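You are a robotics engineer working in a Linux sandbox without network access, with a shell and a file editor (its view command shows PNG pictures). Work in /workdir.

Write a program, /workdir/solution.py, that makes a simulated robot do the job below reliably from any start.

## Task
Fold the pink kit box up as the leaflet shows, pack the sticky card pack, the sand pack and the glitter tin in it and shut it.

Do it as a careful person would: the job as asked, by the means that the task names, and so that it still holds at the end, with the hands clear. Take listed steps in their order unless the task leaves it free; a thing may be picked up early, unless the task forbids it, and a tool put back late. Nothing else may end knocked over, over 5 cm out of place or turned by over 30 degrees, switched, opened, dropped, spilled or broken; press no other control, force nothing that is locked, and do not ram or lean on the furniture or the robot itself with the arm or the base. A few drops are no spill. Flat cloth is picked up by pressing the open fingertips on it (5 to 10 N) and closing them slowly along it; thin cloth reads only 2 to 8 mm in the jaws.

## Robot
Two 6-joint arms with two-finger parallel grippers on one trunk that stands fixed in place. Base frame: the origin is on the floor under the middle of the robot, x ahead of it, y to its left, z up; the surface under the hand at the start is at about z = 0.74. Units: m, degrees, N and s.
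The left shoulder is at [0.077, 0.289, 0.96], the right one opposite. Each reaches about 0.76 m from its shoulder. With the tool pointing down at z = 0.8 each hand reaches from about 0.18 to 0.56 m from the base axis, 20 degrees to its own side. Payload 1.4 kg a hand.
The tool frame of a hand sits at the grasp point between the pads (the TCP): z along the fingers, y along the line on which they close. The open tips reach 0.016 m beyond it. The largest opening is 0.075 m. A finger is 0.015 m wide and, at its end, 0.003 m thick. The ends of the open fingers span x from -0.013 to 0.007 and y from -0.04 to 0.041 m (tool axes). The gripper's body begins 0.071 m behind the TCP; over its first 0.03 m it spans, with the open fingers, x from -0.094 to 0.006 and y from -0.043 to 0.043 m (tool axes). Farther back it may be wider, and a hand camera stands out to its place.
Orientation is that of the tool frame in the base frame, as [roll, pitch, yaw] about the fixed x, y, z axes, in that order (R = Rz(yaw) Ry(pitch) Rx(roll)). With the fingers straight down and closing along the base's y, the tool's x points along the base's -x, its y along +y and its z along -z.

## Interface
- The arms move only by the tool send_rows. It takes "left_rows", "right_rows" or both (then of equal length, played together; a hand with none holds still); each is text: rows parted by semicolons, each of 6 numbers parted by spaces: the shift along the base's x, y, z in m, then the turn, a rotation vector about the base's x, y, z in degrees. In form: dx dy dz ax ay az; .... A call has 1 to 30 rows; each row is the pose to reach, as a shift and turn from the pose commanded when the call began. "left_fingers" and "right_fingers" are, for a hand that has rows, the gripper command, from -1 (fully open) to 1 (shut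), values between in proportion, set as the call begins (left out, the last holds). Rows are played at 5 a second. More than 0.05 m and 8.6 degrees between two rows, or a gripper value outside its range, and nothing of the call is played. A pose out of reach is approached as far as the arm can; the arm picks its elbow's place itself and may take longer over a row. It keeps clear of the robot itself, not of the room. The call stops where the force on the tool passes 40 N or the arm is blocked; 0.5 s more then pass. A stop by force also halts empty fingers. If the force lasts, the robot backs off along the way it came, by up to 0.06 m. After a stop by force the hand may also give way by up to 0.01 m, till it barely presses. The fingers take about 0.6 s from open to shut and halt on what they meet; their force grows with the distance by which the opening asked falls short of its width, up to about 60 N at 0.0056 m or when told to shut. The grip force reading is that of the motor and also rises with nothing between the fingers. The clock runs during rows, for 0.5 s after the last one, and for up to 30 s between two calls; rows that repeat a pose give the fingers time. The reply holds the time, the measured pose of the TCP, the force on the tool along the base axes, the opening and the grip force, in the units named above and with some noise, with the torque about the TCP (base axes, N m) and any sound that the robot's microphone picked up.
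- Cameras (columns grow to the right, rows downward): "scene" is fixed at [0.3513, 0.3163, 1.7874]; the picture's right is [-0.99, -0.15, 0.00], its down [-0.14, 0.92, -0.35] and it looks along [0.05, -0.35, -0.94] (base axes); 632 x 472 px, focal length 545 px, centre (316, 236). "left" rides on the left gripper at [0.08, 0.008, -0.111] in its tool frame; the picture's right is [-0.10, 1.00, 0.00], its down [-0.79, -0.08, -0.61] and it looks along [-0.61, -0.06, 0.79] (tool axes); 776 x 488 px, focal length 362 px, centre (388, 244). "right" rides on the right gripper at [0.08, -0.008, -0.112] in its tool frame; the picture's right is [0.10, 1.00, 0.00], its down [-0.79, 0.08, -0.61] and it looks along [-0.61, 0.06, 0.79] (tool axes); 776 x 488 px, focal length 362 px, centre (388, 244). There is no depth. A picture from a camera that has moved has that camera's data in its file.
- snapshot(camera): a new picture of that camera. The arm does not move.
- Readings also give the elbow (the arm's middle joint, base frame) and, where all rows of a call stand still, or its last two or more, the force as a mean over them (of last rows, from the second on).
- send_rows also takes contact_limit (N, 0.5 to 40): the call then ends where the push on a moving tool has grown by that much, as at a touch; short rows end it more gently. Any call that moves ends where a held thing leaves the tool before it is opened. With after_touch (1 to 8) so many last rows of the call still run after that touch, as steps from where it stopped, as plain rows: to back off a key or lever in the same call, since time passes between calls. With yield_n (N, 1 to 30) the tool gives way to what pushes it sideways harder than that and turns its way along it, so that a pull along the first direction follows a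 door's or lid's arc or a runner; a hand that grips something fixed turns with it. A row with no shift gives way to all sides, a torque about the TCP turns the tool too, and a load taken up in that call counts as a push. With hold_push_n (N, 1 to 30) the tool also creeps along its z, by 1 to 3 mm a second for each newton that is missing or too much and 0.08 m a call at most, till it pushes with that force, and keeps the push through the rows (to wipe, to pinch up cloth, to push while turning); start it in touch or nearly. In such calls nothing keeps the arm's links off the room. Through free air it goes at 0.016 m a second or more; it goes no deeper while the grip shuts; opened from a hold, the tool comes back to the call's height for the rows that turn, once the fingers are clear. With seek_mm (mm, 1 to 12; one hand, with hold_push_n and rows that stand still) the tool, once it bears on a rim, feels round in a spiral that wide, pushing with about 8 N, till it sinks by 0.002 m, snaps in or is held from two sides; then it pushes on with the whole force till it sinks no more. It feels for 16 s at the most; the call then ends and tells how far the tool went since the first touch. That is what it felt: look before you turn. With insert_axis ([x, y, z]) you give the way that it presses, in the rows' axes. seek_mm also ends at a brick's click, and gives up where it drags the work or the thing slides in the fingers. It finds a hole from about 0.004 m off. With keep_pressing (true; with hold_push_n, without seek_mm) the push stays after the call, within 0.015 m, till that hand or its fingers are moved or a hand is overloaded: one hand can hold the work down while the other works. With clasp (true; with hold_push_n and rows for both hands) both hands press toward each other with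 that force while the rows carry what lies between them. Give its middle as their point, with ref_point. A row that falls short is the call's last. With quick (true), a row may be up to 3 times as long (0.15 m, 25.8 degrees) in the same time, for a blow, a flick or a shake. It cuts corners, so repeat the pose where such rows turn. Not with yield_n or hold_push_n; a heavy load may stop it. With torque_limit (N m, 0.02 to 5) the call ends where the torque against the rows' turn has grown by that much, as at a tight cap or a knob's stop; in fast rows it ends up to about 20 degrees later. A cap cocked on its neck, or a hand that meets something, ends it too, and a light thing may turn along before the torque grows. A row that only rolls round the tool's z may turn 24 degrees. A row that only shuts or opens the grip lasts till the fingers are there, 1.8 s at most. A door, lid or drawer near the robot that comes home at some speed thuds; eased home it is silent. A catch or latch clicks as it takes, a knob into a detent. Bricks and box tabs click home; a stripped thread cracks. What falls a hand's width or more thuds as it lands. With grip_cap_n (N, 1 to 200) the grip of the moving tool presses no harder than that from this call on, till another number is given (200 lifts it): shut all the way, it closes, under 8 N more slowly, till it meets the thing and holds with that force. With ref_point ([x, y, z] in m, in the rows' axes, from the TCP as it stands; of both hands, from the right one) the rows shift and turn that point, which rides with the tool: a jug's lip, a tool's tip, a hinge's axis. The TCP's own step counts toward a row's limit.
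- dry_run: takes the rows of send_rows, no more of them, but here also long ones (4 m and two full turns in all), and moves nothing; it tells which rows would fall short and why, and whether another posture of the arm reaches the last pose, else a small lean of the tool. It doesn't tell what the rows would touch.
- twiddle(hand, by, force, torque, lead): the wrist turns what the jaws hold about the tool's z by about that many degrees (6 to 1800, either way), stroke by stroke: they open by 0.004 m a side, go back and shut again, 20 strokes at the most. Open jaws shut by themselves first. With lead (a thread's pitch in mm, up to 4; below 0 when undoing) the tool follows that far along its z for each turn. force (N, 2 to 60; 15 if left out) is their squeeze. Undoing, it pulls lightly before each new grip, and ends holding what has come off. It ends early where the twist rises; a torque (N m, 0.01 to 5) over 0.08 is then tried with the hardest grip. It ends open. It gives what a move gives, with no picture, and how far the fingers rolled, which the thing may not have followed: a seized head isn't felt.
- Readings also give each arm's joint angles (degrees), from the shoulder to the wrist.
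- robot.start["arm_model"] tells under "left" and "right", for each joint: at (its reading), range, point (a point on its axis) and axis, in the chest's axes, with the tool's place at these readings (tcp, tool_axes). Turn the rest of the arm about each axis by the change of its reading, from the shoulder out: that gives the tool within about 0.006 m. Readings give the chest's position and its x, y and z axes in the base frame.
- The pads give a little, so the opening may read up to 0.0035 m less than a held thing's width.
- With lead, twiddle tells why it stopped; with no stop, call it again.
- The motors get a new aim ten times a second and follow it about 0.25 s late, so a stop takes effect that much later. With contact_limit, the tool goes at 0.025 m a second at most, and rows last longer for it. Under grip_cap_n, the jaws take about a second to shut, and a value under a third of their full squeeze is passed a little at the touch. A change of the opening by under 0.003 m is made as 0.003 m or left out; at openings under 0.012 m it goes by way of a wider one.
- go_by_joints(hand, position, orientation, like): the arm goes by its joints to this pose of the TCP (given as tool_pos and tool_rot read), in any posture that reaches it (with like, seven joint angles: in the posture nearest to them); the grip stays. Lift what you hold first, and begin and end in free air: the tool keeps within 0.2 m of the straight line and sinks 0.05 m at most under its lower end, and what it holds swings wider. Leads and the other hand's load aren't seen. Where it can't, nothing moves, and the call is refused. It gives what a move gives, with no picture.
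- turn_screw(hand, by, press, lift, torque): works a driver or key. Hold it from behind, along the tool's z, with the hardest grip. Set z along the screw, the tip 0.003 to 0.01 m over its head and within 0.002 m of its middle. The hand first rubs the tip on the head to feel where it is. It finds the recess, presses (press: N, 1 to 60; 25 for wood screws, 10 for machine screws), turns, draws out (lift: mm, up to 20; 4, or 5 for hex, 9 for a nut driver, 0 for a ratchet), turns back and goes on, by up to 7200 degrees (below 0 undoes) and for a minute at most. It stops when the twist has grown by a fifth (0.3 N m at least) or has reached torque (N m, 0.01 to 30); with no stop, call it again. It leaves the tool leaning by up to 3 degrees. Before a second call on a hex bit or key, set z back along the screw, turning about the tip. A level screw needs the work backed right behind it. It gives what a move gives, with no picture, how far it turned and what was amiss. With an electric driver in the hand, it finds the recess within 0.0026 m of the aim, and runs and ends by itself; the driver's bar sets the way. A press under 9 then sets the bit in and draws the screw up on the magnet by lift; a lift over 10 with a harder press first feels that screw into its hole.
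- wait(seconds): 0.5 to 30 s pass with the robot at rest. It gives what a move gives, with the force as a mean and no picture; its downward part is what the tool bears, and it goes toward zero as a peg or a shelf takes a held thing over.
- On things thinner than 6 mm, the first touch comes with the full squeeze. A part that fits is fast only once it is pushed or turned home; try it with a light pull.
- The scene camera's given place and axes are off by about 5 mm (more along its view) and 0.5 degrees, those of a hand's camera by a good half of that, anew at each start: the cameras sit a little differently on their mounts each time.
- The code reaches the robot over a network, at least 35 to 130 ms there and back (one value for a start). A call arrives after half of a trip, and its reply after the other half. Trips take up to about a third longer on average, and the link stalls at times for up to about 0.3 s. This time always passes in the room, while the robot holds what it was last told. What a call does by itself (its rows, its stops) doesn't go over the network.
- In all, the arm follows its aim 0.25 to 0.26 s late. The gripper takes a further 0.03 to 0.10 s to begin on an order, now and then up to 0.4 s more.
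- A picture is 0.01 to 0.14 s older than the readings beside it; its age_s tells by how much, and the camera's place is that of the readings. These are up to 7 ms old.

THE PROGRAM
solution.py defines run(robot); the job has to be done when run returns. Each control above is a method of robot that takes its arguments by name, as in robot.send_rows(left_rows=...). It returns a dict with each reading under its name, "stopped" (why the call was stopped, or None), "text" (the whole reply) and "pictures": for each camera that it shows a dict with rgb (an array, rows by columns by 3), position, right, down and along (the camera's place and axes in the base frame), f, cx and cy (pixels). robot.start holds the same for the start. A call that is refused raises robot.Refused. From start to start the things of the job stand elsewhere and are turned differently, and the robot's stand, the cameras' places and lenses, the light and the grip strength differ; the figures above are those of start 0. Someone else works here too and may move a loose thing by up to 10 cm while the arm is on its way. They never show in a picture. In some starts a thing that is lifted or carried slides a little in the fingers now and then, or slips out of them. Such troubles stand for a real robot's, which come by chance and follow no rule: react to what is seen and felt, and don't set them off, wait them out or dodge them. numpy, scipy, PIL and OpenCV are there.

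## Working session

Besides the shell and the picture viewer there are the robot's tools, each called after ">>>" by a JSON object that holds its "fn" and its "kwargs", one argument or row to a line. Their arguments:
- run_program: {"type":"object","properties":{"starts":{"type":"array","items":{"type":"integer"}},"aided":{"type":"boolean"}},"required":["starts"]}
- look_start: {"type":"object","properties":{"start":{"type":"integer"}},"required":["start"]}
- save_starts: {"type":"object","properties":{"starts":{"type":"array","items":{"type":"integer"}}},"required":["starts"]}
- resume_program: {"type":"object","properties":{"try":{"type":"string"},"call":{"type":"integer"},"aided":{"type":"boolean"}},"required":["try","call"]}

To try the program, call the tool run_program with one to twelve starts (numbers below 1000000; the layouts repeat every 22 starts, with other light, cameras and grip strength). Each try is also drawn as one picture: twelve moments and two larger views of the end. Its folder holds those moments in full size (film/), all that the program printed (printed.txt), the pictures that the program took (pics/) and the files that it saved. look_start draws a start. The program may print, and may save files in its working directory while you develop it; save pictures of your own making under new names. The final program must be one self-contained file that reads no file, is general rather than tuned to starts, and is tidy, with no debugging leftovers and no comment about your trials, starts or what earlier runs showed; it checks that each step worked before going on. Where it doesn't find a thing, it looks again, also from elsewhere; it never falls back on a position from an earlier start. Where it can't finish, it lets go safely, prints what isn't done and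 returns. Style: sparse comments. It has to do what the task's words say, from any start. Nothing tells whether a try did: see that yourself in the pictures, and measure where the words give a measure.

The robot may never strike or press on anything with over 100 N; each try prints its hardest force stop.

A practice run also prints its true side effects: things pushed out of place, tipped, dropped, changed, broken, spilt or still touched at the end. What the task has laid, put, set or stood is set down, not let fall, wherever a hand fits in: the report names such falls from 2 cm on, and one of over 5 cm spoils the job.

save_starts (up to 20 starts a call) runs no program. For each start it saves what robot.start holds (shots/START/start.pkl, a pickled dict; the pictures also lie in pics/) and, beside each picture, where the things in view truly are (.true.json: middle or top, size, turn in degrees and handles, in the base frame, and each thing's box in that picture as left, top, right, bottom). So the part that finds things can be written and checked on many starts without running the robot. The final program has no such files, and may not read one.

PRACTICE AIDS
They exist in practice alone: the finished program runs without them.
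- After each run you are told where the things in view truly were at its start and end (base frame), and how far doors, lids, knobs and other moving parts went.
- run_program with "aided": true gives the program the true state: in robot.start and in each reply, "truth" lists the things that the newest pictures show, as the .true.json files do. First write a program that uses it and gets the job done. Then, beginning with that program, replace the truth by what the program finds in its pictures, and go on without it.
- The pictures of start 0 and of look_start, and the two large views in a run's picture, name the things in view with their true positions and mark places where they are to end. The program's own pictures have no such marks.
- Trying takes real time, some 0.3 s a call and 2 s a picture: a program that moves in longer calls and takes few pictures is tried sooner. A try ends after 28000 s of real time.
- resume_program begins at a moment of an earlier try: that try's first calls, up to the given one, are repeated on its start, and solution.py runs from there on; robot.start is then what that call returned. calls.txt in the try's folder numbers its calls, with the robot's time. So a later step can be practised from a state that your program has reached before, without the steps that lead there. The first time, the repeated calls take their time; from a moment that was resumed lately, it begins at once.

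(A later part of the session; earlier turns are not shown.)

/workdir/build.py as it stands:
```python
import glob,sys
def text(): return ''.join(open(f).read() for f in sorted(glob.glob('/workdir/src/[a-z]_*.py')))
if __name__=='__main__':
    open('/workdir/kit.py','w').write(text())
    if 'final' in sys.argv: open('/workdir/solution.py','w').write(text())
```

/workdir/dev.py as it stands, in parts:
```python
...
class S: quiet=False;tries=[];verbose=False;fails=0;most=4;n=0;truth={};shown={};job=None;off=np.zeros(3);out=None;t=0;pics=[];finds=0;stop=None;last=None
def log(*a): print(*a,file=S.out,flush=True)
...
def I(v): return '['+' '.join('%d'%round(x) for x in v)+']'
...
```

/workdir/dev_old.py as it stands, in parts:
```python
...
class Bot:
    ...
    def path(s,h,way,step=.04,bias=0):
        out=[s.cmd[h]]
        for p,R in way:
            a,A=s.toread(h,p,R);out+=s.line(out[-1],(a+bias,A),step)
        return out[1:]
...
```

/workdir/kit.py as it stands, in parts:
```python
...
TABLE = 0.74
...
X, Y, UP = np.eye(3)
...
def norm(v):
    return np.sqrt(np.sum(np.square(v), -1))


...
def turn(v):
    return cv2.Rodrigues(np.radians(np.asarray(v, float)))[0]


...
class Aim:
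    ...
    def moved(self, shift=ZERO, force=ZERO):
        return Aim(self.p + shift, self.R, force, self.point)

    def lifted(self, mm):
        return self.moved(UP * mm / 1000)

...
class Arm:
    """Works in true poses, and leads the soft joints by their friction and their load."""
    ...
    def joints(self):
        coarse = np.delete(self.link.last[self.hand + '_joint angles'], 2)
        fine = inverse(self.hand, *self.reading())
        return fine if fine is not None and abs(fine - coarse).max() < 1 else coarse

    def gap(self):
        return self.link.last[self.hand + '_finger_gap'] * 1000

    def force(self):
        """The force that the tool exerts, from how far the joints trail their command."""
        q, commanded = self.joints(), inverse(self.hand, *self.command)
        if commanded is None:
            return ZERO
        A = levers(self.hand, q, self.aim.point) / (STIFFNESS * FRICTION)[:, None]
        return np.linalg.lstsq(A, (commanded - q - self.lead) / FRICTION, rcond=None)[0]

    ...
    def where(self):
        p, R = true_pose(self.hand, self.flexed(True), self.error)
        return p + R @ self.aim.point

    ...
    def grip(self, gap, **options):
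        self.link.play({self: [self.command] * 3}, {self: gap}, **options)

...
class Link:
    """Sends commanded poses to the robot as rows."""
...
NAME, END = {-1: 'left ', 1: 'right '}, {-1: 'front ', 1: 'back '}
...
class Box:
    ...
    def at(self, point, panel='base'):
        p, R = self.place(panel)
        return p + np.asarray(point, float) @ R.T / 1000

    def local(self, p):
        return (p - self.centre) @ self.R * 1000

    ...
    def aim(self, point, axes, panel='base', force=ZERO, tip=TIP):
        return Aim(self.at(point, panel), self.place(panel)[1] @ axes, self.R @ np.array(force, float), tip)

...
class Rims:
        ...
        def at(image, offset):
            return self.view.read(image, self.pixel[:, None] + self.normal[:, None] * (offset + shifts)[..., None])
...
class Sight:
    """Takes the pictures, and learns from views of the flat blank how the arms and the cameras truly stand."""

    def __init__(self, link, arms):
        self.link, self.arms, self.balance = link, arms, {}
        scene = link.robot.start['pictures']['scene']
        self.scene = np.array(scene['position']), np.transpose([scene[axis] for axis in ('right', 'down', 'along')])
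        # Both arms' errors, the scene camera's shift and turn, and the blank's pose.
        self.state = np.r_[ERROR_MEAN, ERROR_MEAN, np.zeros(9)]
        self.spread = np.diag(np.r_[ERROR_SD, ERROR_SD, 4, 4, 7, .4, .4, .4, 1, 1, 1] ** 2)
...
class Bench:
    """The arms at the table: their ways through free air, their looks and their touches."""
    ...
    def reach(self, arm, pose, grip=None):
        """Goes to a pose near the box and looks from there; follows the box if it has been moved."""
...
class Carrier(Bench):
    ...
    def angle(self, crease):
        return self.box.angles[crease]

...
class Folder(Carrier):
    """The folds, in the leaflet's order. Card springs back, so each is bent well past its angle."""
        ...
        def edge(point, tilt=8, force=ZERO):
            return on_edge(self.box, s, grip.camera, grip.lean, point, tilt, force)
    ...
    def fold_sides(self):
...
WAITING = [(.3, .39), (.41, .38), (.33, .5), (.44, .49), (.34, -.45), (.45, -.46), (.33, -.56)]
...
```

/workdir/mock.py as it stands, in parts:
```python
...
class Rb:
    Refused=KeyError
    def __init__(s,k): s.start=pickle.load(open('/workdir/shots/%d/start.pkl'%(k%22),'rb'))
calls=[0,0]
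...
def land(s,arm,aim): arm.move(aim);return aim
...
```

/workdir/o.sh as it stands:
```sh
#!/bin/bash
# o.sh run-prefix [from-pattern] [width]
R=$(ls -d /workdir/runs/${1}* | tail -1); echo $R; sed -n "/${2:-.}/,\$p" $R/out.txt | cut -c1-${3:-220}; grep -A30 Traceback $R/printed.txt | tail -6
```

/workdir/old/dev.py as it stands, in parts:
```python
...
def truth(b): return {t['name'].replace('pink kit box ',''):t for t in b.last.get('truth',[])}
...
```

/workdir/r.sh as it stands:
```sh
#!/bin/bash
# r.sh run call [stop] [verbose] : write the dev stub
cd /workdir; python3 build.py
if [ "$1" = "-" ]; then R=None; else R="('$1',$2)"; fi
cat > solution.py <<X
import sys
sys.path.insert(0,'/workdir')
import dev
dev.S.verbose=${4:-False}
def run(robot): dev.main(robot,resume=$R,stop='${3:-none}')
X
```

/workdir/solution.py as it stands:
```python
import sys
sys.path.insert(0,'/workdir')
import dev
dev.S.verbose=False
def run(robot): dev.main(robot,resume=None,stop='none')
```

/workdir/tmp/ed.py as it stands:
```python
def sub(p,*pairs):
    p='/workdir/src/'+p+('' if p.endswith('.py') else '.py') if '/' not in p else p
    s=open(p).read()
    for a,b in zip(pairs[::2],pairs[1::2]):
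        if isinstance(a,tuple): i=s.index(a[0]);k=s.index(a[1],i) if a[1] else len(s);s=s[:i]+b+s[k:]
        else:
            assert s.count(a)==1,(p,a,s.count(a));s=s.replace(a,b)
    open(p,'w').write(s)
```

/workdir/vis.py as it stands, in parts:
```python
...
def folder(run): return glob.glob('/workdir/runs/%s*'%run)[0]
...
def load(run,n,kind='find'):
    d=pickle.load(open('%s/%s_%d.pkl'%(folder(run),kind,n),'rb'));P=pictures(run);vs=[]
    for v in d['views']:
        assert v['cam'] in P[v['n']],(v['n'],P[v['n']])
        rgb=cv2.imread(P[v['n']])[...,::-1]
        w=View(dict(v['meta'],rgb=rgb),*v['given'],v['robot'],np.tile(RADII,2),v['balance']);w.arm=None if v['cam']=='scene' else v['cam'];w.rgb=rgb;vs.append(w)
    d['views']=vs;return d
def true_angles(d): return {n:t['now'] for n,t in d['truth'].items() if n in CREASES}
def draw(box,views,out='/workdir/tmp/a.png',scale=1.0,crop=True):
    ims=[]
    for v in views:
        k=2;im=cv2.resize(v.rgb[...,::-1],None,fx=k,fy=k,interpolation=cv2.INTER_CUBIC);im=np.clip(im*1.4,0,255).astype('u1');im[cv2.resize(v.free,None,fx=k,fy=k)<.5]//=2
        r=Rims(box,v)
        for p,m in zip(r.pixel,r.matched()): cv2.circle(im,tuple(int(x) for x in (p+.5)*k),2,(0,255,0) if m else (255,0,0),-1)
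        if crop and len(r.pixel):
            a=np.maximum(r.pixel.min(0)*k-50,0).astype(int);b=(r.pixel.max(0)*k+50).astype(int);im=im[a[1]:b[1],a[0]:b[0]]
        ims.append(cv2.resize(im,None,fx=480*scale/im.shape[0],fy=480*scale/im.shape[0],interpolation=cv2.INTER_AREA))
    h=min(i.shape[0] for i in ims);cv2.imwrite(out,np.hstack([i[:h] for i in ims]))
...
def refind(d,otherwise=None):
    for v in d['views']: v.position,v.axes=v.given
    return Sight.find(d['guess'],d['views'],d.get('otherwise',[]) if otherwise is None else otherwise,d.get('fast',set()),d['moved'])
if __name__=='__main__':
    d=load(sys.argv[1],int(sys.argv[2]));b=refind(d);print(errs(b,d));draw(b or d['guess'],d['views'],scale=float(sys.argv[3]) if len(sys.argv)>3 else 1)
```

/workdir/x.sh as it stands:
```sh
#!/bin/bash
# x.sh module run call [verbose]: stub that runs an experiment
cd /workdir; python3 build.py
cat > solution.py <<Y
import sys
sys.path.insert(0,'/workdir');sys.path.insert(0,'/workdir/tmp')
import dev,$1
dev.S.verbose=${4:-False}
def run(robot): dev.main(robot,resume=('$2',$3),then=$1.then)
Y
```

View /workdir/runs/087_start30/film.png

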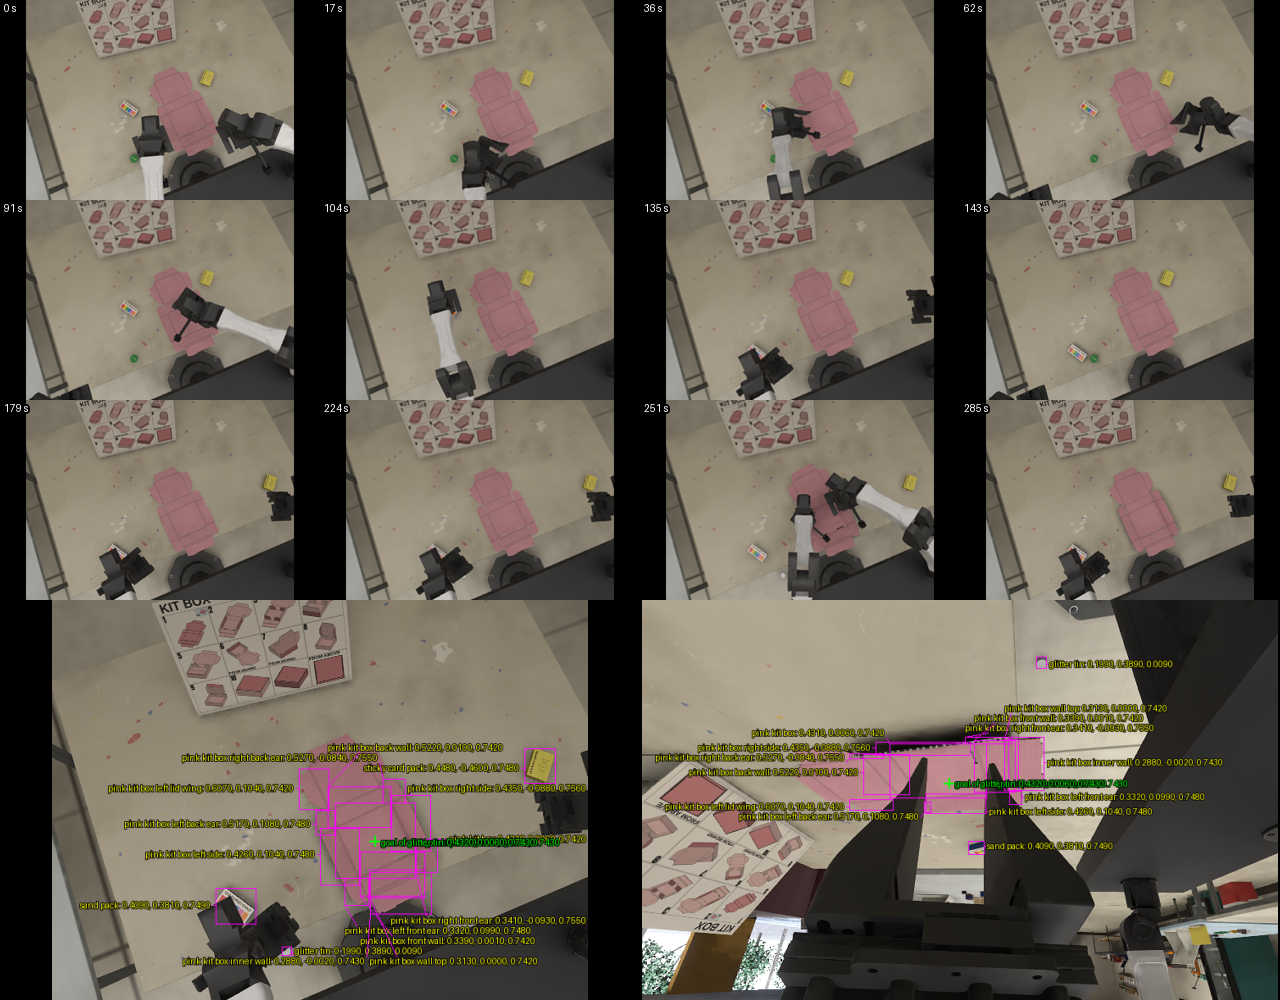

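```bash
cd /workdir && ls shots | tr '\n' ' '; cat > tmp/edge.py <<'E'
import sys
sys.path.insert(0,'/workdir')
from vis import *
import json
def ortho(rgb,m,pitch=.003):
    y,x=np.meshgrid(np.arange(.75,-.75,-pitch),np.arange(.8,.05,-pitch))
    P=np.dstack([x,y,np.full(x.shape,TABLE)]);A=np.transpose([m[a] for a in('right','down','along')])
    q=(P-m['position'])@A;px=(q[...,:2]/q[...,2:]*m['f']+[m['cx']-.5,m['cy']-.5]).astype('f4')
    im=cv2.remap(rgb,px,None,cv2.INTER_LINEAR)[...,::-1].copy()
    im=np.clip(im*(150/np.median(im[im>0])),0,255).astype('u1')
    for gx in np.arange(.1,.8,.1):
        for gy in np.arange(-.7,.71,.1): cv2.circle(im,(int(round((.75-gy)/pitch)),int(round((.8-gx)/pitch))),1,(255,0,0) if abs(gx-.3)>.01 else (0,0,255),-1)
    return im
if __name__=='__main__':
    ims=[]
    for r in sys.argv[1:]:
        f=sorted(glob.glob(folder(r)+'/pics/0*_scene.png'))[1];m=json.load(open(f[:-3]+'json'))
        im=ortho(cv2.imread(f)[...,::-1].copy(),m);cv2.putText(im,r,(5,15),0,.5,(0,255,255));ims.append(im)
    while len(ims)%3: ims.append(ims[0]*0)
    cv2.imwrite('tmp/a.png',np.vstack([np.hstack(ims[k:k+3]) for k in range(0,len(ims),3)]))
E
python3 tmp/edge.py 087_start30 087_start31 087_start34 087_start37 087_start38 087_start40 087_start41 087_start51 087_start65 087_start50 087_start44 087_start39
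```

```text
0 1 10 11 12 13 14 15 16 17 18 19 2 20 21 3 4 5 6 7 8 9 
```

View /workdir/tmp/a.png

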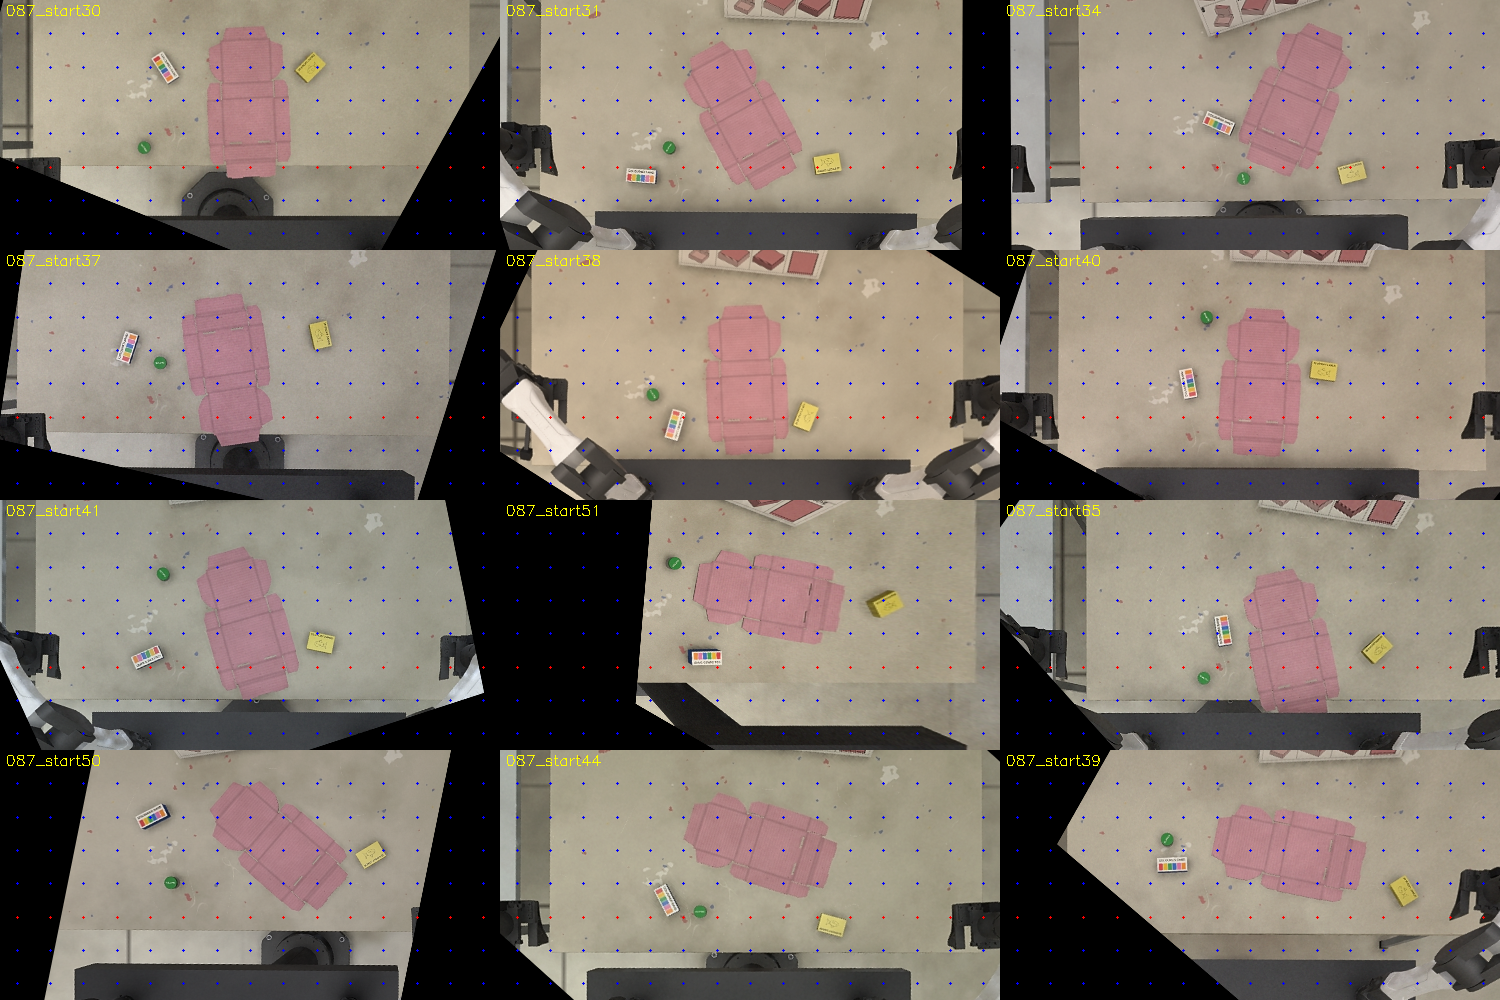

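```bash
cd /workdir && python3 - <<'E'
import sys
sys.path.insert(0,'tmp')
from edge import *
ims=[]
for s in (1,2,3,4,5,10,11,13,14,20):
    m=pickle.load(open('shots/%d/start.pkl'%s,'rb'))['pictures']['scene']
    im=ortho(np.array(m['rgb']),m,.004);cv2.putText(im,str(s),(5,15),0,.5,(0,255,255));ims.append(im)
ims+=[ims[0]*0]*2
cv2.imwrite('tmp/a.png',np.vstack([np.hstack(ims[k:k+4]) for k in range(0,12,4)]))
E
sed -n '/=== #165/,/=== #264/p' runs/087_start41/out.txt | cut -c1-210
```

```text
=== #165 fold_sides  t=251 real=220 [376 -1 -74]
#167 look l 0.92 moved[0 -2] -0.4 err[1 -2] -0  
#175 look rl 0.90 moved[0 1] 0.3 err[0 -1] -0  
#180 lever:1631>fold_sides R e[-21 -1 4] F[-1 0 -9] g74.9 q[28 51 82 46 77 12] miss[ 0.8 -0.2 -0.5 -0.3 -4.4  2. ]
#181 lever:1639>fold_sides L e[0 -3 0] F[2 1 -16] g0.0 R e[-24 1 5] F[0 0 -4] g74.9 q[31 52 80 46 77 15] miss[ 0.8 -0.5 -0.3 -0.9 -5.1  1.5]
#182 lever:1640>fold_sides L e[0 -2 0] F[2 1 -16] g0.0 R e[-24 4 -1] F[0 -1 -1] g74.9 q[35 47 69 62 81 19] miss[ 0.7  0.  -0.2 -2.4 -4.6  1.8]
!!! FAILED the fingertip slid off the blank's edge fold_sides:1671>lever:1645
#186 grip:383>let_go L e[9 2 6] F[-1 -1 -5] g21.8
#187 let_go:1318 L e[6 2 2] F[-2 0 -1] g22.1 BOX=[375 1 742 -74 0]
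#195 look slr 0.93 moved[-3 0] -0.3 err[1 0] -0  
=== #196 fold_sides  t=296 real=270 [374 1 -74]
#198 look l 0.90 moved[0 -3] -0.1 err[1 -3] -1  
#206 look rl 0.88 moved[0 1] 0.5 err[0 -2] -0  
#213 lever:1640>fold_sides L e[-3 -2 0] F[3 2 -13] g0.0 R e[-18 0 -2] F[-1 0 -4] g74.9 q[33 46 72 62 82 17] miss[ 0.8  0.4 -0.4 -1.2 -3.3  1.6] BOX=[372 2 743 -75 1]
!!! FAILED the fingertip slid off the blank's edge fold_sides:1671>lever:1645
#217 grip:383>let_go L e[8 -1 4] F[-2 0 -4] g21.8 BOX=[370 5 743 -75 1]
#218 let_go:1318 L e[0 3 -1] F[1 -1 1] g22.1 ls=4
#226 look slr 0.91 moved[-7 -2] -1.0 err[0 0] -0  
=== #227 fold_sides  t=340 real=316 [368 7 -75]
#229 look l 0.88 moved[1 -2] -0.2 err[1 -3] -0  
#237 look rl 0.68 moved[-1 3] 1.0 err[0 0] 1  
#243 lever:1639>fold_sides L e[-2 -2 1] F[3 1 -15] g0.0 R e[-2 -2 4] F[-6 0 -5] g74.9 BOX=[369 8 745 -75 3]
#244 lever:1640>fold_sides L e[-3 -2 0] F[3 1 -14] g0.0 R e[-4 -3 1] F[-5 0 -11] g74.9 BOX=[366 16 776 -75 27] rs=5 ls=27 bw=7 l=3 llw=2
#246 lever:1643>fold_sides L e[-2 -1 1] F[2 0 -21] g0.0 R e[0 -1 0] F[0 0 0] g74.9 BOX=[368 9 749 -75 6] rs=1 ls=6 bw=1 l=1
#250 lever:1650>fold_sides R e[0 1 2] F[-1 -1 0] g74.9 BOX=[365 19 782 -75 32] fw=3 rs=4 ls=31 bw=9 l=4
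#251 lever:1652>fold_sides R e[-3 1 4] F[1 -1 2] g2.2 BOX=[364 22 786 -75 36] rs=10 ls=35
#254 lever:1656>fold_sides L e[1 5 -3] F[1 -1 6] g0.0 BOX=[363 26 792 -75 32] ls=20 bw=3
#256 lever:1660>fold_sides R e[3 1 -1] F[-1 0 1] g2.2 BOX=[369 4 742 -75 0] rs=49 ls=17 bw=0 l=0
#258 grip:383>release R e[1 2 0] F[-1 -1 -3] g30.1 rs=38
#263 look slr 0.94 moved[0 -2] -0.6 err[0 1] 0  
=== #264 fold_sides  t=398 real=383 [367 7 -75]
```

View /workdir/tmp/a.png

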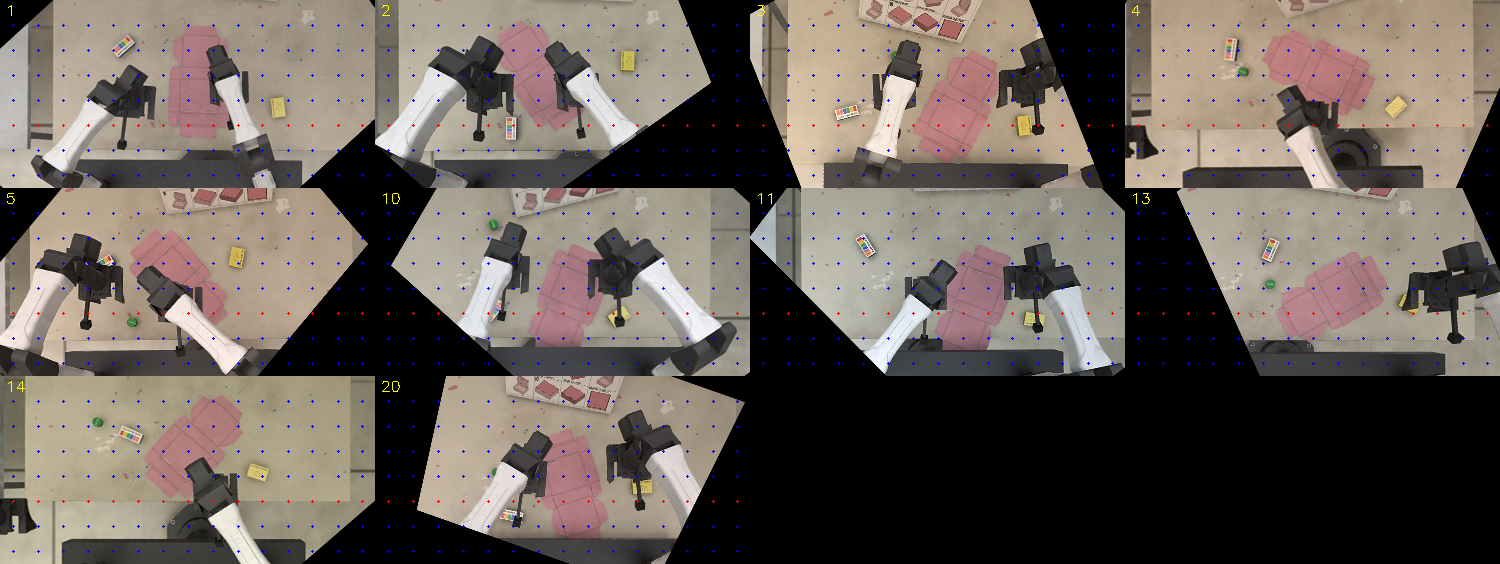

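```bash
cd /workdir && cat > tmp/e.py <<'E'
import sys; sys.path.insert(0,'/workdir/tmp')
from ed import sub
sub('g_fold',"angles = {s: np.ceil(self.angle(NAME[s] + 'side')) for s in NAME}","angles = {s: int(np.ceil(self.angle(NAME[s] + 'side'))) for s in NAME}")
sub('h_pack',"# Where the items wait while the box is folded, and their places in it: x and y in mm, and their turn.\nWAITING = [(.3, .39), (.41, .38), (.33, .5), (.44, .49), (.34, -.45), (.45, -.46), (.33, -.56)]\n",
"# Where the items wait, well clear of the table's edges, and their places in the box: x and y in mm, and their turn.\nWAITING = list(product((.375, .43, .485, .54, .595), (.385, -.455)))\n",
"(-15 * norm(np.subtract(at, here)), (*at, None, TABLE)) for at in WAITING","(-10 * norm(np.subtract(at, here)) - 25 * at[0], (*at, None, TABLE)) for at in WAITING",
"> .105 for each in others","> .1 for each in others")
E
python3 tmp/e.py; cat > tmp/x7.py <<'E'
import dev
from dev import *
def then(self):
    f=Arm.move;g=Bench.land
    def st(arm,tag): log('  ',tag,'at',self.box.local(arm.where()),'aim',self.box.local(arm.aim.p),'F',I(self.box.R.T@arm.force()),'read',I(self.box.R.T@self.link.last[arm.hand+'_contact_force']),arm.joints()-arm.wanted,'lead',arm.lead,S.truth['pink kit box']['tilt'])
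    def move(arm,*aims,**o):
        if arm.gap()>70 and aims[0].p[2]<TABLE+.012:
            for a in aims: f(arm,a,**o);st(arm,'')
        else: f(arm,*aims,**o)
    Arm.move=move
    h=Link.wait
    def wait(link,s):
        if s==2: raise Halt
        h(link,s)
    Link.wait=wait
    k=Folder.lever
    def lever(self,grip,*a): log(grip[1:]);k(self,grip,*a)
    Folder.lever=lever
    self.fold_sides()
E
./x.sh x7 087_start41 165; cat mock.py | head -60
```

```text
import sys,pickle,time,traceback,json
sys.path.insert(0,'/workdir')
from kit import *
import kit
np.set_printoptions(precision=2,suppress=True,linewidth=250)
class Rb:
    Refused=KeyError
    def __init__(s,k): s.start=pickle.load(open('/workdir/shots/%d/start.pkl'%(k%22),'rb'))
calls=[0,0]
def play(self,paths,grips=None,holding=False,**o):
    for a,p in paths.items():
        a.command=p[-1]
        if (grips or {}).get(a) is not None: a.g=grips[a]
    calls[0]+=1;calls[1]+=max(map(len,paths.values()))
Link.play=play;Link.wait=lambda s,t:None
Arm.joints=lambda s:getattr(s,'wanted',None) if hasattr(s,'wanted') else np.delete(s.link.last[s.hand+'_joint angles'],2)
Arm.force=lambda s:ZERO;Arm.gap=lambda s:getattr(s,'g',75)
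Job.tabs_home=lambda s:s.angle('inner wall')>60;Job.seat_tabs=lambda s:True
Bench.look=lambda s,*a,**k:None;Bench.pinch=lambda s,*a:None
def land(s,arm,aim): arm.move(aim);return aim
Bench.land=land;Sight.view=lambda s,arm=None:type('V',(),{'arm':arm})
def spot(s,name,v,c,r): s.items[name]=s.real[name];s.link.far=max(FAR,*[p[0]+.06 for p in s.items.values()]);return True
Job.spot=spot
def transfer(s,name,*a,f=Job.transfer): f(s,name,*a);s.real[name]=s.items[name]
Job.transfer=transfer
def draw(s,name,f=Job.draw): f(s,name);s.real[name]=s.items[name];s.notes.append('draw')
Job.draw=draw
def lever(s,g,*a,f=Job.lever): s.notes.append('lever(%s %d %d %d)'%(g.arm.hand[0],g.s,g.camera,g.lean));x=s.box;w=g.arm.where;g.arm.where=lambda:g.arm.aim.p+x.R[:,0]*g.s*.008*(norm(g.arm.aim.force)<1);f(s,g,*a);del g.arm.where
Job.lever=lever
def carry(s,g,goals,f=Job.carry): f(s,g,goals);s.notes.append('%s%d(%.0f %.0f %.0f)%d'%(g.arm.hand[0],g.s,*s.box.centre[:2]*100,s.box.yaw(),len(goals)-1))
Job.carry=carry
def drag(s,*a,f=Job.drag): f(s,*a);s.notes.append('DRAG(%.0f %.0f %.0f)'%(*s.box.centre[:2]*100,s.box.yaw()))
Job.drag=drag
def attempt(s,step):
    t=time.time()
    try: step();s.inspect()
    except Failed as e:
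        s.notes.append('\n  FAIL %s %s'%(e,'>'.join('%s:%d'%(f.name,f.lineno) for f in traceback.extract_tb(e.__traceback__)[1:] if f.filename.endswith('kit.py'))));s.let_go();s.fails+=1
        if s.fails>2: raise
    if time.time()-t>8: s.notes.append('%s %.0fs'%(step.__name__,time.time()-t))
Job.attempt=attempt
def layout(k):
    T={t['name']:t for t in json.load(open('/workdir/shots/%d/pics/000_scene.true.json'%k))['things']}
    for c in('left','right'): T.update({t['name']:t for t in json.load(open('/workdir/shots/%d/pics/000_%s.true.json'%(k,c)))['things']})
    D={SAND:(.4,.3,0),CARDS:(.4,-.3,0),TIN:(.5,.3,0)}
    return (*T['pink kit box']['centre'][:2],T['pink kit box']['yaw']),{n:(*T[n]['centre'][:2],T[n]['yaw'],TABLE) if n in T else (*D[n],TABLE) for n in ITEMS}
def trial(k,box=None,upto=None):
    j=Job(Rb(k));b,j.real=layout(k%22);j.box=Box.lying(*(box or b));j.notes=[];j.fails=0;t=time.time();calls[:]=0,0
    if upto: st=j.steps();j.steps=lambda:st[upto[0]:upto[1]]
    try:
        for a in j.arms: j.go(a,j.aside(a))
        left=j.work()
    except Failed: left='gave up'
    print(k,np.array(box or b),left,calls,'%.0fs'%(time.time()-t),*j.notes,flush=True)
if __name__=='__main__':
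    for k in eval(sys.argv[1]): trial(k,upto=eval(sys.argv[2]) if len(sys.argv)>2 else None)
```

>>> {"fn": "resume_program", "kwargs": {
  "try": "087_start41",
  "call": 165,
  "aided": true
}}

```text
start 41: the program ran to its end; ended at 277 s after 21 calls; force stops 0; side effects: kit box right side is still touched; kit box left side is still touched; picture: runs/088_start41/film.png
truly, at the start (base frame, m): pink kit box middle [0.377, -0.002, 0.741], turned -74.0 degrees; sticky card pack middle [0.371, -0.21, 0.748], turned -102.0 degrees; pink kit box inside top [0.378, -0.001, 0.743], turned -74.0 degrees; sand pack middle [0.326, 0.308, 0.749], turned 114.0 degrees; glitter tin middle [0.574, 0.26, 0.749], turned -136.0 degrees; pink kit box left side middle [0.35, 0.093, 0.741], turned to -0.0 degrees (shut 90.0, open 0.0); pink kit box left front ear middle [0.259, 0.067, 0.741], turned to -0.0 degrees (shut 90.0, open 0.0); pink kit box inner wall middle [0.239, -0.041, 0.741], turned to 0.0 degrees (shut 90.0, open 0.0); pink kit box wall top middle [0.264, -0.034, 0.741], turned to -0.0 degrees (shut 90.0, open 0.0); pink kit box front wall middle [0.288, -0.027, 0.741], turned to -0.0 degrees (shut 90.0, open 0.0); pink kit box right front ear middle [0.313, -0.123, 0.741], turned to -0.0 degrees (shut 90.0, open 0.0); pink kit box left back ear middle [0.437, 0.118, 0.741], turned to 0.0 degrees (shut 90.0, open 0.0); pink kit box right side middle [0.404, -0.097, 0.741], turned to -0.0 degrees (shut 90.0, open 0.0); pink kit box back wall middle [0.465, 0.023, 0.741], turned to -0.0 degrees (shut 90.0, open 0.0); pink kit box left lid wing middle [0.526, 0.133, 0.741], turned to 0.0 degrees (shut 90.0, open 0.0); pink kit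 box right back ear middle [0.491, -0.072, 0.741], turned to 0.0 degrees (shut 90.0, open 0.0)
truly, at the end (base frame, m): pink kit box middle [0.374, 0.005, 0.773], turned -74.0 degrees; sticky card pack middle [0.339, -0.453, 0.748], turned -101.0 degrees; pink kit box inside top [0.376, 0.006, 0.774], turned -74.0 degrees; sand pack middle [0.304, 0.389, 0.749], turned 114.0 degrees; glitter tin middle [0.413, 0.382, 0.749], turned -135.0 degrees; pink kit box left side middle [0.349, 0.094, 0.742], turned to 23.8 degrees (shut 90.0, open 0.0); pink kit box right side middle [0.398, -0.081, 0.815], turned to 5.7 degrees (shut 90.0, open 0.0); pink kit box left back ear middle [0.437, 0.119, 0.742], turned to 0.1 degrees (shut 90.0, open 0.0); pink kit box left front ear middle [0.258, 0.069, 0.742], turned to 0.0 degrees (shut 90.0, open 0.0); pink kit box right back ear middle [0.486, -0.056, 0.815], turned to 0.0 degrees (shut 90.0, open 0.0); pink kit box right front ear middle [0.307, -0.106, 0.815], turned to -0.0 degrees (shut 90.0, open 0.0); pink kit box back wall middle [0.462, 0.031, 0.775], turned to 6.6 degrees (shut 90.0, open 0.0); pink kit box front wall middle [0.286, -0.019, 0.773], turned to 1.4 degrees (shut 90.0, open 0.0); pink kit box wall top middle [0.261, -0.026, 0.774], turned to -0.0 degrees (shut 90.0, open 0.0); pink kit box inner wall middle [0.236, -0.033, 0.775], turned to -0.0 degrees (shut 90.0, open 0.0); pink kit box left lid wing middle [0.524, 0.138, 0.752], turned to 2.0 degrees (shut 90.0, open 0.0)
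truly, parts that move: pink kit box left side turns from 90 (shut) to 0 (open) degrees: -0 at the start, -0 to 23.8 on the way, 23.8 at the end; pink kit box left front ear turns from 90 (shut) to 0 (open) degrees: -0 at the start, -0 to -0 on the way, 0 at the end; pink kit box inner wall turns from 90 (shut) to 0 (open) degrees: 0 at the start, 0 to 0 on the way, -0 at the end; pink kit box wall top turns from 90 (shut) to 0 (open) degrees: -0 at the start, -0 to -0 on the way, -0 at the end; pink kit box front wall turns from 90 (shut) to 0 (open) degrees: -0 at the start, -0 to 1.4 on the way, 1.4 at the end; pink kit box right front ear turns from 90 (shut) to 0 (open) degrees: -0 at the start, -0 to -0 on the way, -0 at the end; pink kit box left back ear turns from 90 (shut) to 0 (open) degrees: 0 at the start, 0 to 0.1 on the way, 0.1 at the end; pink kit box right side turns from 90 (shut) to 0 (open) degrees: -0 at the start, -0 to 5.7 on the way, 5.7 at the end
```

```bash
cd /workdir && ./o.sh 088
```

```text
/workdir/runs/088_start41
(1, -1, 0, 0)
#167 look l 0.95 moved[0 -2] -0.4 err[0 -2] -0  
#175 look rl 0.90 moved[0 1] 0.4 err[0 -1] 0  
    at [130.7  -5.2   6.6] aim [128.   -0.    4.8] F [-1 2 2] read [-1 0 3] [-0.2 -0.4  0.4  0.7  0.2  0.3] lead [ 0.1  0.2  0.1 -0.5  0.5 -0.1] 0
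    at [128.8  -2.   -0.4] aim [128.   -0.   -4.7] F [-1 0 -7] read [0 -1 7] [-0.1 -0.3 -0.3  1.2 -0.2 -0.4] lead [ 0.1  0.2  0.1 -0.5 -0.5 -0.6] 0
    at [118.9  -1.6   3.4] aim [121.    0.   -0.1] F [-1 0 -12] read [3 -7 1] [ 0.1  0.  -0.6  1.  -0.6 -0.1] lead [ 0.1 -0.2 -0.1  0.5 -0.5  0.6] 1
    at [118.5  -2.1   3.8] aim [121.    0.   -0.1] F [-3 0 -13] read [3 2 0] [ 0.2  0.1 -0.7  1.2 -0.7  0.1] lead [ 0.1 -0.2 -0.1  0.5 -0.5  0.6] 1
    at [118.3  -2.2   3.7] aim [121.    0.   -0.1] F [-5 0 -12] read [6 -4 0] [ 0.2 -0.  -0.6  1.  -0.8  0.2] lead [ 0.1 -0.2 -0.1  0.5 -0.5  0.6] 1
    at [118.2  -2.4   3.8] aim [121.    0.   -0.1] F [-6 0 -12] read [6 1 0] [ 0.4 -0.  -0.6  1.  -0.7  0.3] lead [ 0.1 -0.2 -0.1  0.5 -0.5  0.6] 1
    at [118.1  -2.5   3.4] aim [121.    0.   -0.1] F [-6 0 -11] read [6 2 1] [ 0.3 -0.  -0.6  0.9 -0.8  0.3] lead [ 0.1 -0.2 -0.1  0.5 -0.5  0.6] 1
#186 lever:1640>fold_sides L e[-2 -2 0] F[4 0 -17] g0.0 R e[0 -4 -1] F[-7 2 3] g74.9 BOX=[374 5 773 -74 24] rs=6 ls=24 bw=7 llw=2
halted
END t=277 real=30 calls=186 iw=-0 wt=-0 fw=1 rfe=-0 rs=6 lfe=0 ls=24 bw=7 rbe=0 lbe=0 l=-0 llw=2 lf=0 rlw=-0
```

```bash
cd /workdir && cat > tmp/e.py <<'E'
import sys; sys.path.insert(0,'/workdir/tmp')
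from ed import sub
sub('g_fold',
("        self.reach(arm, lambda: edge((128 * s, 0, 60)), 75)","        touch = np.array"),
'''        self.reach(arm, lambda: edge((131 * s, 0, 60)), 75)
        landed = low = self.land(arm, edge((131 * s, 0, -1.2)))
        inwards = -s * self.box.R[:, 0]
        # As the joints turn back, their friction may lift the tip off the table.
        for way in (.002, .004):
            arm.move(low.moved(inwards * way, -3 * UP))
            low = low.lifted(min(0, landed.p[2] - arm.where()[2]) * 1000)
        arm.move(*[low.moved(inwards * .01, inwards * push - 3 * UP) for push in (2, 4, 6, 8, 8)], step=.003)
''')
E
python3 tmp/e.py; ./x.sh x7 087_start41 165; (timeout 560 python3 mock.py '[0,1,2,3,4,5,6,7,8,9,10]' > tmp/m1.txt 2>&1 &  timeout 560 python3 mock.py '[11,12,13,14,15,16,17,18,19,20,21]' '(0,2)' > tmp/m2.txt 2>&1; wait); cut -c1-260 tmp/m1.txt tmp/m2.txt
```

```text
0 [  0.51  -0.08 -17.  ] [] [343, 2185] 38s DRAG(44 -6 -49) lever(l -1 -1 -12) l-1(33 -13 -90)7 fold_sides 15s r1(34 -13 -60)2 r1(37 -12 -135)5 l-1(42 -2 180)3 l-1(42 -2 180)0 l0(42 -2 180)0 l0(48 -1 148)3 l0(49 6 172)3 l0(42 -2 180)3
1 [  0.42  -0.04 -92.  ] [] [323, 1989] 23s lever(r 1 -1 0) r1(34 -9 -60)4 r1(37 -5 -135)5 l-1(42 -2 180)3 l-1(42 -2 180)0 l0(42 -2 180)0 l0(48 -1 148)3 l0(49 6 172)3 l0(42 -2 180)3
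2 [  0.46   0.06 -57.  ] [] [329, 2021] 32s lever(l -1 -1 0) r1(46 6 -57)0 r1(46 6 -57)0 fold_sides 13s l-1(37 3 -135)8 l-1(37 3 -135)0 l-1(42 -2 180)3 l0(42 -2 180)0 l0(48 -1 148)3 l0(49 6 172)3 l0(42 -2 180)3
3 [   0.34   -0.06 -117.  ] [] [330, 2040] 32s DRAG(35 -2 -117) lever(l -1 -1 0) l-1(33 -9 -90)3 fold_sides 15s r1(34 -9 -60)2 r1(37 -5 -135)5 l-1(42 -2 180)3 l-1(42 -2 180)0 l0(42 -2 180)0 l0(48 -1 148)3 l0(49 6 172)3 l0(42 -2 180)3
4 [  0.51  -0.07 -25.  ] [] [343, 2177] 38s DRAG(44 -3 -42) lever(l -1 -1 -12) l-1(34 7 -60)5 fold_sides 16s r1(37 -1 -45)2 r1(37 -5 -135)6 l-1(42 -2 180)3 l-1(42 -2 180)0 l0(42 -2 180)0 l0(48 -1 148)3 l0(49 6 172)3 l0(42 -2 180)3
5 [  0.47   0.08 131.  ] [] [323, 2051] 21s lever(l 1 1 0) l1(43 11 75)5 l1(43 11 120)3 r-1(42 -2 180)4 r-1(42 -2 180)0 l0(42 -2 180)0 l0(48 -1 148)3 l0(49 6 172)3 l0(42 -2 180)3
6 [  0.47  -0.12 -41.  ] [] [337, 2082] 27s DRAG(40 -8 -41) lever(r 1 -1 25) r1(34 -9 -60)3 r1(34 -9 -60)0 r1(37 -5 -135)5 l-1(42 -2 180)3 l-1(42 -2 180)0 l0(42 -2 180)0 l0(48 -1 148)3 l0(49 6 172)3 l0(42 -2 180)3
7 [  0.51  -0.12 -10.  ] [] [343, 2178] 36s DRAG(44 -4 -42) lever(l -1 -1 -12) l-1(34 7 -60)6 fold_sides 15s r1(37 -1 -45)2 r1(37 -5 -135)6 l-1(42 -2 180)3 l-1(42 -2 180)0 l0(42 -2 180)0 l0(48 -1 148)3 l0(49 6 172)3 l0(42 -2 180)3
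8 [  0.43   0.01 -87.  ] [] [323, 2040] 22s lever(r 1 -1 0) r1(34 -9 -60)6 r1(37 -5 -135)5 l-1(42 -2 180)3 l-1(42 -2 180)0 l0(42 -2 180)0 l0(48 -1 148)3 l0(49 6 172)3 l0(42 -2 180)3
9 [  0.41   0.01 -61.  ] [] [323, 2032] 27s lever(r 1 -1 12) r1(34 -1 -60)3 r1(37 -12 -135)5 l-1(42 -2 180)3 l-1(42 -2 180)0 l0(42 -2 180)0 l0(48 -1 148)3 l0(49 6 172)3 l0(42 -2 180)3
10 [ 0.4  -0.05 69.  ] [] [329, 2057] 26s DRAG(46 -4 69) lever(r -1 1 0) l1(43 3 75)3 l1(44 3 90)1 r-1(42 -2 180)6 r-1(42 -2 180)0 l0(42 -2 180)0 l0(48 -1 148)3 l0(49 6 172)3 l0(42 -2 180)3
11 [ 0.4  -0.17 69.  ] [] [105, 707] 19s DRAG(46 -12 69) lever(r -1 1 0) l1(43 -5 60)3 l1(44 3 90)2 r-1(42 -2 180)6 r-1(42 -2 180)0
12 [   0.45   -0.12 -113.  ] [] [99, 682] 10s lever(r 1 -1 0) r1(34 -13 -60)7 r1(37 -12 -135)5 l-1(42 -2 180)3 l-1(42 -2 180)0
13 [ 0.4  -0.12 29.  ] [] [115, 731] 25s DRAG(44 -8 29) lever(r -1 1 -12) r-1(40 -1 45)2 fold_sides 9s l1(43 3 75)2 l1(44 3 90)1 r-1(42 -2 180)6 r-1(42 -2 180)0
14 [   0.48    0.01 -132.  ] [] [100, 673] 25s lever(r 1 -1 0) r1(40 1 -132)2 fold_sides 19s r1(43 -9 150)7 r1(37 -5 -135)5 l-1(42 -2 180)3 l-1(42 -2 180)0
15 [ 0.5   0.07 99.  ] [] [90, 581] 10s lever(l 1 1 0) l1(43 11 90)3 l1(43 11 105)1 r-1(42 -2 180)5 r-1(42 -2 180)0
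16 [  0.35   0.   -87.  ] [] [99, 635] 11s lever(r 1 -1 -12) r1(34 -9 -60)4 r1(37 -5 -135)5 l-1(42 -2 180)3 l-1(42 -2 180)0
17 [  0.48  -0.17 -11.  ] [] [108, 777] 29s DRAG(47 -10 21) lever(r -1 1 -12) r-1(43 3 75)4 fold_sides 14s l1(43 3 75)0 l1(44 3 90)1 r-1(42 -2 180)6 r-1(42 -2 180)0
18 [  0.36  -0.02 -93.  ] [] [99, 637] 10s lever(l -1 -1 0) r1(34 -9 -60)3 r1(37 -5 -135)5 l-1(42 -2 180)3 l-1(42 -2 180)0
19 [  0.38  -0.   -74.  ] [] [99, 633] 11s lever(r 1 -1 0) r1(34 -9 -60)4 r1(37 -5 -135)5 l-1(42 -2 180)3 l-1(42 -2 180)0
20 [  0.42  -0.01 107.  ] [] [105, 743] 23s DRAG(44 -5 107) lever(l 1 1 0) l1(43 3 75)4 l1(44 3 90)1 r-1(42 -2 180)6 r-1(42 -2 180)0
21 [  0.31  -0.12 -78.  ] [] [105, 683] 11s DRAG(36 -10 -78) lever(r 1 -1 0) r1(34 -9 -60)2 r1(37 -5 -135)5 l-1(42 -2 180)3 l-1(42 -2 180)0
```

>>> {"fn": "resume_program", "kwargs": {
  "try": "087_start41",
  "call": 165,
  "aided": true
}}

```text
start 41: the program ran to its end; ended at 279 s after 23 calls; force stops 0; side effects: kit box right side is still touched; kit box left side is still touched; picture: runs/089_start41/film.png
truly, at the start (base frame, m): pink kit box middle [0.377, -0.002, 0.741], turned -74.0 degrees; sticky card pack middle [0.371, -0.21, 0.748], turned -102.0 degrees; pink kit box inside top [0.378, -0.001, 0.743], turned -74.0 degrees; sand pack middle [0.326, 0.308, 0.749], turned 114.0 degrees; glitter tin middle [0.574, 0.26, 0.749], turned -136.0 degrees; pink kit box left side middle [0.35, 0.093, 0.741], turned to -0.0 degrees (shut 90.0, open 0.0); pink kit box left front ear middle [0.259, 0.067, 0.741], turned to -0.0 degrees (shut 90.0, open 0.0); pink kit box inner wall middle [0.239, -0.041, 0.741], turned to 0.0 degrees (shut 90.0, open 0.0); pink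 kit box wall top middle [0.264, -0.034, 0.741], turned to -0.0 degrees (shut 90.0, open 0.0); pink kit box front wall middle [0.288, -0.027, 0.741], turned to -0.0 degrees (shut 90.0, open 0.0); pink kit box right front ear middle [0.313, -0.123, 0.741], turned to -0.0 degrees (shut 90.0, open 0.0); pink kit box left back ear middle [0.437, 0.118, 0.741], turned to 0.0 degrees (shut 90.0, open 0.0); pink kit box right side middle [0.404, -0.097, 0.741], turned to -0.0 degrees (shut 90.0, open 0.0); pink kit box back wall middle [0.465, 0.023, 0.741], turned to -0.0 degrees (shut 90.0, open 0.0); pink kit box left lid wing middle [0.526, 0.133, 0.741], turned to 0.0 degrees (shut 90.0, open 0.0); pink kit box right back ear middle [0.491, -0.072, 0.741], turned to 0.0 degrees (shut 90.0, open 0.0)
truly, at the end (base frame, m): pink kit box middle [0.374, 0.005, 0.773], turned -74.0 degrees; sticky card pack middle [0.339, -0.453, 0.748], turned -101.0 degrees; pink kit box inside top [0.375, 0.006, 0.774], turned -74.0 degrees; sand pack middle [0.304, 0.389, 0.749], turned 114.0 degrees; glitter tin middle [0.413, 0.382, 0.749], turned -135.0 degrees; pink kit box left side middle [0.349, 0.094, 0.742], turned to 23.8 degrees (shut 90.0, open 0.0); pink kit box right side middle [0.398, -0.081, 0.815], turned to 5.4 degrees (shut 90.0, open 0.0); pink kit box left back ear middle [0.437, 0.118, 0.742], turned to 0.1 degrees (shut 90.0, open 0.0); pink kit box right back ear middle [0.486, -0.057, 0.815], turned to 0.0 degrees (shut 90.0, open 0.0); pink kit box left front ear middle [0.258, 0.069, 0.742], turned to 0.0 degrees (shut 90.0, open 0.0); pink kit box right front ear middle [0.307, -0.106, 0.815], turned to 0.0 degrees (shut 90.0, open 0.0); pink kit box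 back wall middle [0.462, 0.031, 0.775], turned to 6.6 degrees (shut 90.0, open 0.0); pink kit box front wall middle [0.285, -0.019, 0.773], turned to 1.5 degrees (shut 90.0, open 0.0); pink kit box wall top middle [0.26, -0.026, 0.774], turned to -0.0 degrees (shut 90.0, open 0.0); pink kit box inner wall middle [0.236, -0.033, 0.775], turned to -0.0 degrees (shut 90.0, open 0.0); pink kit box left lid wing middle [0.523, 0.138, 0.752], turned to 2.0 degrees (shut 90.0, open 0.0)
truly, parts that move: pink kit box left side turns from 90 (shut) to 0 (open) degrees: -0 at the start, -0 to 23.8 on the way, 23.8 at the end; pink kit box left front ear turns from 90 (shut) to 0 (open) degrees: -0 at the start, -0 to -0 on the way, 0 at the end; pink kit box inner wall turns from 90 (shut) to 0 (open) degrees: 0 at the start, 0 to 0 on the way, -0 at the end; pink kit box wall top turns from 90 (shut) to 0 (open) degrees: -0 at the start, -0 to -0 on the way, -0 at the end; pink kit box front wall turns from 90 (shut) to 0 (open) degrees: -0 at the start, -0 to 1.5 on the way, 1.5 at the end; pink kit box right front ear turns from 90 (shut) to 0 (open) degrees: -0 at the start, -0 to -0 on the way, 0 at the end; pink kit box left back ear turns from 90 (shut) to 0 (open) degrees: 0 at the start, 0 to 0.1 on the way, 0.1 at the end; pink kit box right side turns from 90 (shut) to 0 (open) degrees: -0 at the start, -0 to 5.4 on the way, 5.4 at the end
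```

```bash
cd /workdir && ./o.sh 089
```

```text
/workdir/runs/089_start41
(1, -1, 0, 0)
#167 look l 0.93 moved[0 -2] -0.4 err[1 -2] -0  
#175 look rl 0.90 moved[0 1] 0.3 err[1 -1] -0  
    at [133.5  -4.2   7. ] aim [131.    0.    4.8] F [-1 1 -1] read [-1 0 2] [-0.2 -0.3  0.1  0.8  0.1  0.3] lead [ 0.1  0.2  0.1 -0.5  0.5  0.2] 0
    at [132.7   0.2  -0.9] aim [131.    0.   -4.7] F [-1 0 -4] read [2 -6 7] [-0.1 -0.4 -0.1  0.5  0.1 -0.3] lead [-0.1  0.2  0.1 -0.5 -0.5 -0.6] 0
    at [131.    0.1   0.1] aim [129.   -0.   -0.6] F [-1 0 -1] read [1 -2 -1] [-0.2 -0.2  0.2 -0.1  0.1 -0.5] lead [ 0.1 -0.2 -0.1  0.5 -0.5 -0.1] 0
    at [127.8   2.3   0.4] aim [127.    0.   -1.2] F [-1 -1 -8] read [2 -4 1] [-0.1  0.1 -0.4  0.1 -0.  -0.4] lead [ 0.1  0.  -0.1  0.3 -0.5  0.4] 0
    at [121.3   0.7  -0.1] aim [121.    0.   -2.2] F [-2 -1 -8] read [3 -7 4] [ 0.1 -0.  -0.4  0.3  0.  -0.1] lead [ 0.1  0.2 -0.1  0.2 -0.5  0.6] 0
    at [120.2   0.4  -0. ] aim [121.    0.   -2.2] F [-3 -1 -10] read [5 -1 5] [ 0.2  0.1 -0.5  0.4 -0.1  0.1] lead [ 0.1  0.2 -0.1  0.2 -0.5  0.6] 0
    at [119.6   0.2   0.1] aim [121.    0.   -2.2] F [-4 0 -9] read [5 6 6] [ 0.3 -0.  -0.4  0.3 -0.1  0.1] lead [ 0.1  0.2 -0.1  0.2 -0.5  0.6] 0
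    at [118.2   0.1   0.3] aim [121.    0.   -2.2] F [-6 -1 -12] read [8 -7 5] [ 0.4  0.1 -0.6  0.4 -0.3  0.4] lead [ 0.1  0.2 -0.1  0.2 -0.5  0.6] 0
    at [118.    0.1   0.3] aim [121.    0.   -2.2] F [-6 -1 -12] read [8 -8 4] [ 0.5  0.1 -0.6  0.4 -0.3  0.4] lead [ 0.1  0.2 -0.1  0.2 -0.5  0.6] 0
#188 lever:1644>fold_sides L e[-1 -2 0] F[4 0 -20] g0.0 R e[0 -2 0] F[-7 0 -3] g74.9 BOX=[374 5 773 -74 24] rs=5 ls=24 bw=7 l=3 llw=2
halted
END t=279 real=29 calls=188 iw=-0 wt=-0 fw=2 rfe=0 rs=5 lfe=0 ls=24 bw=7 rbe=0 lbe=0 l=3 llw=2 lf=0 rlw=-0
```

```bash
cd /workdir && ./r.sh - 0
```

```text
(no output)
```

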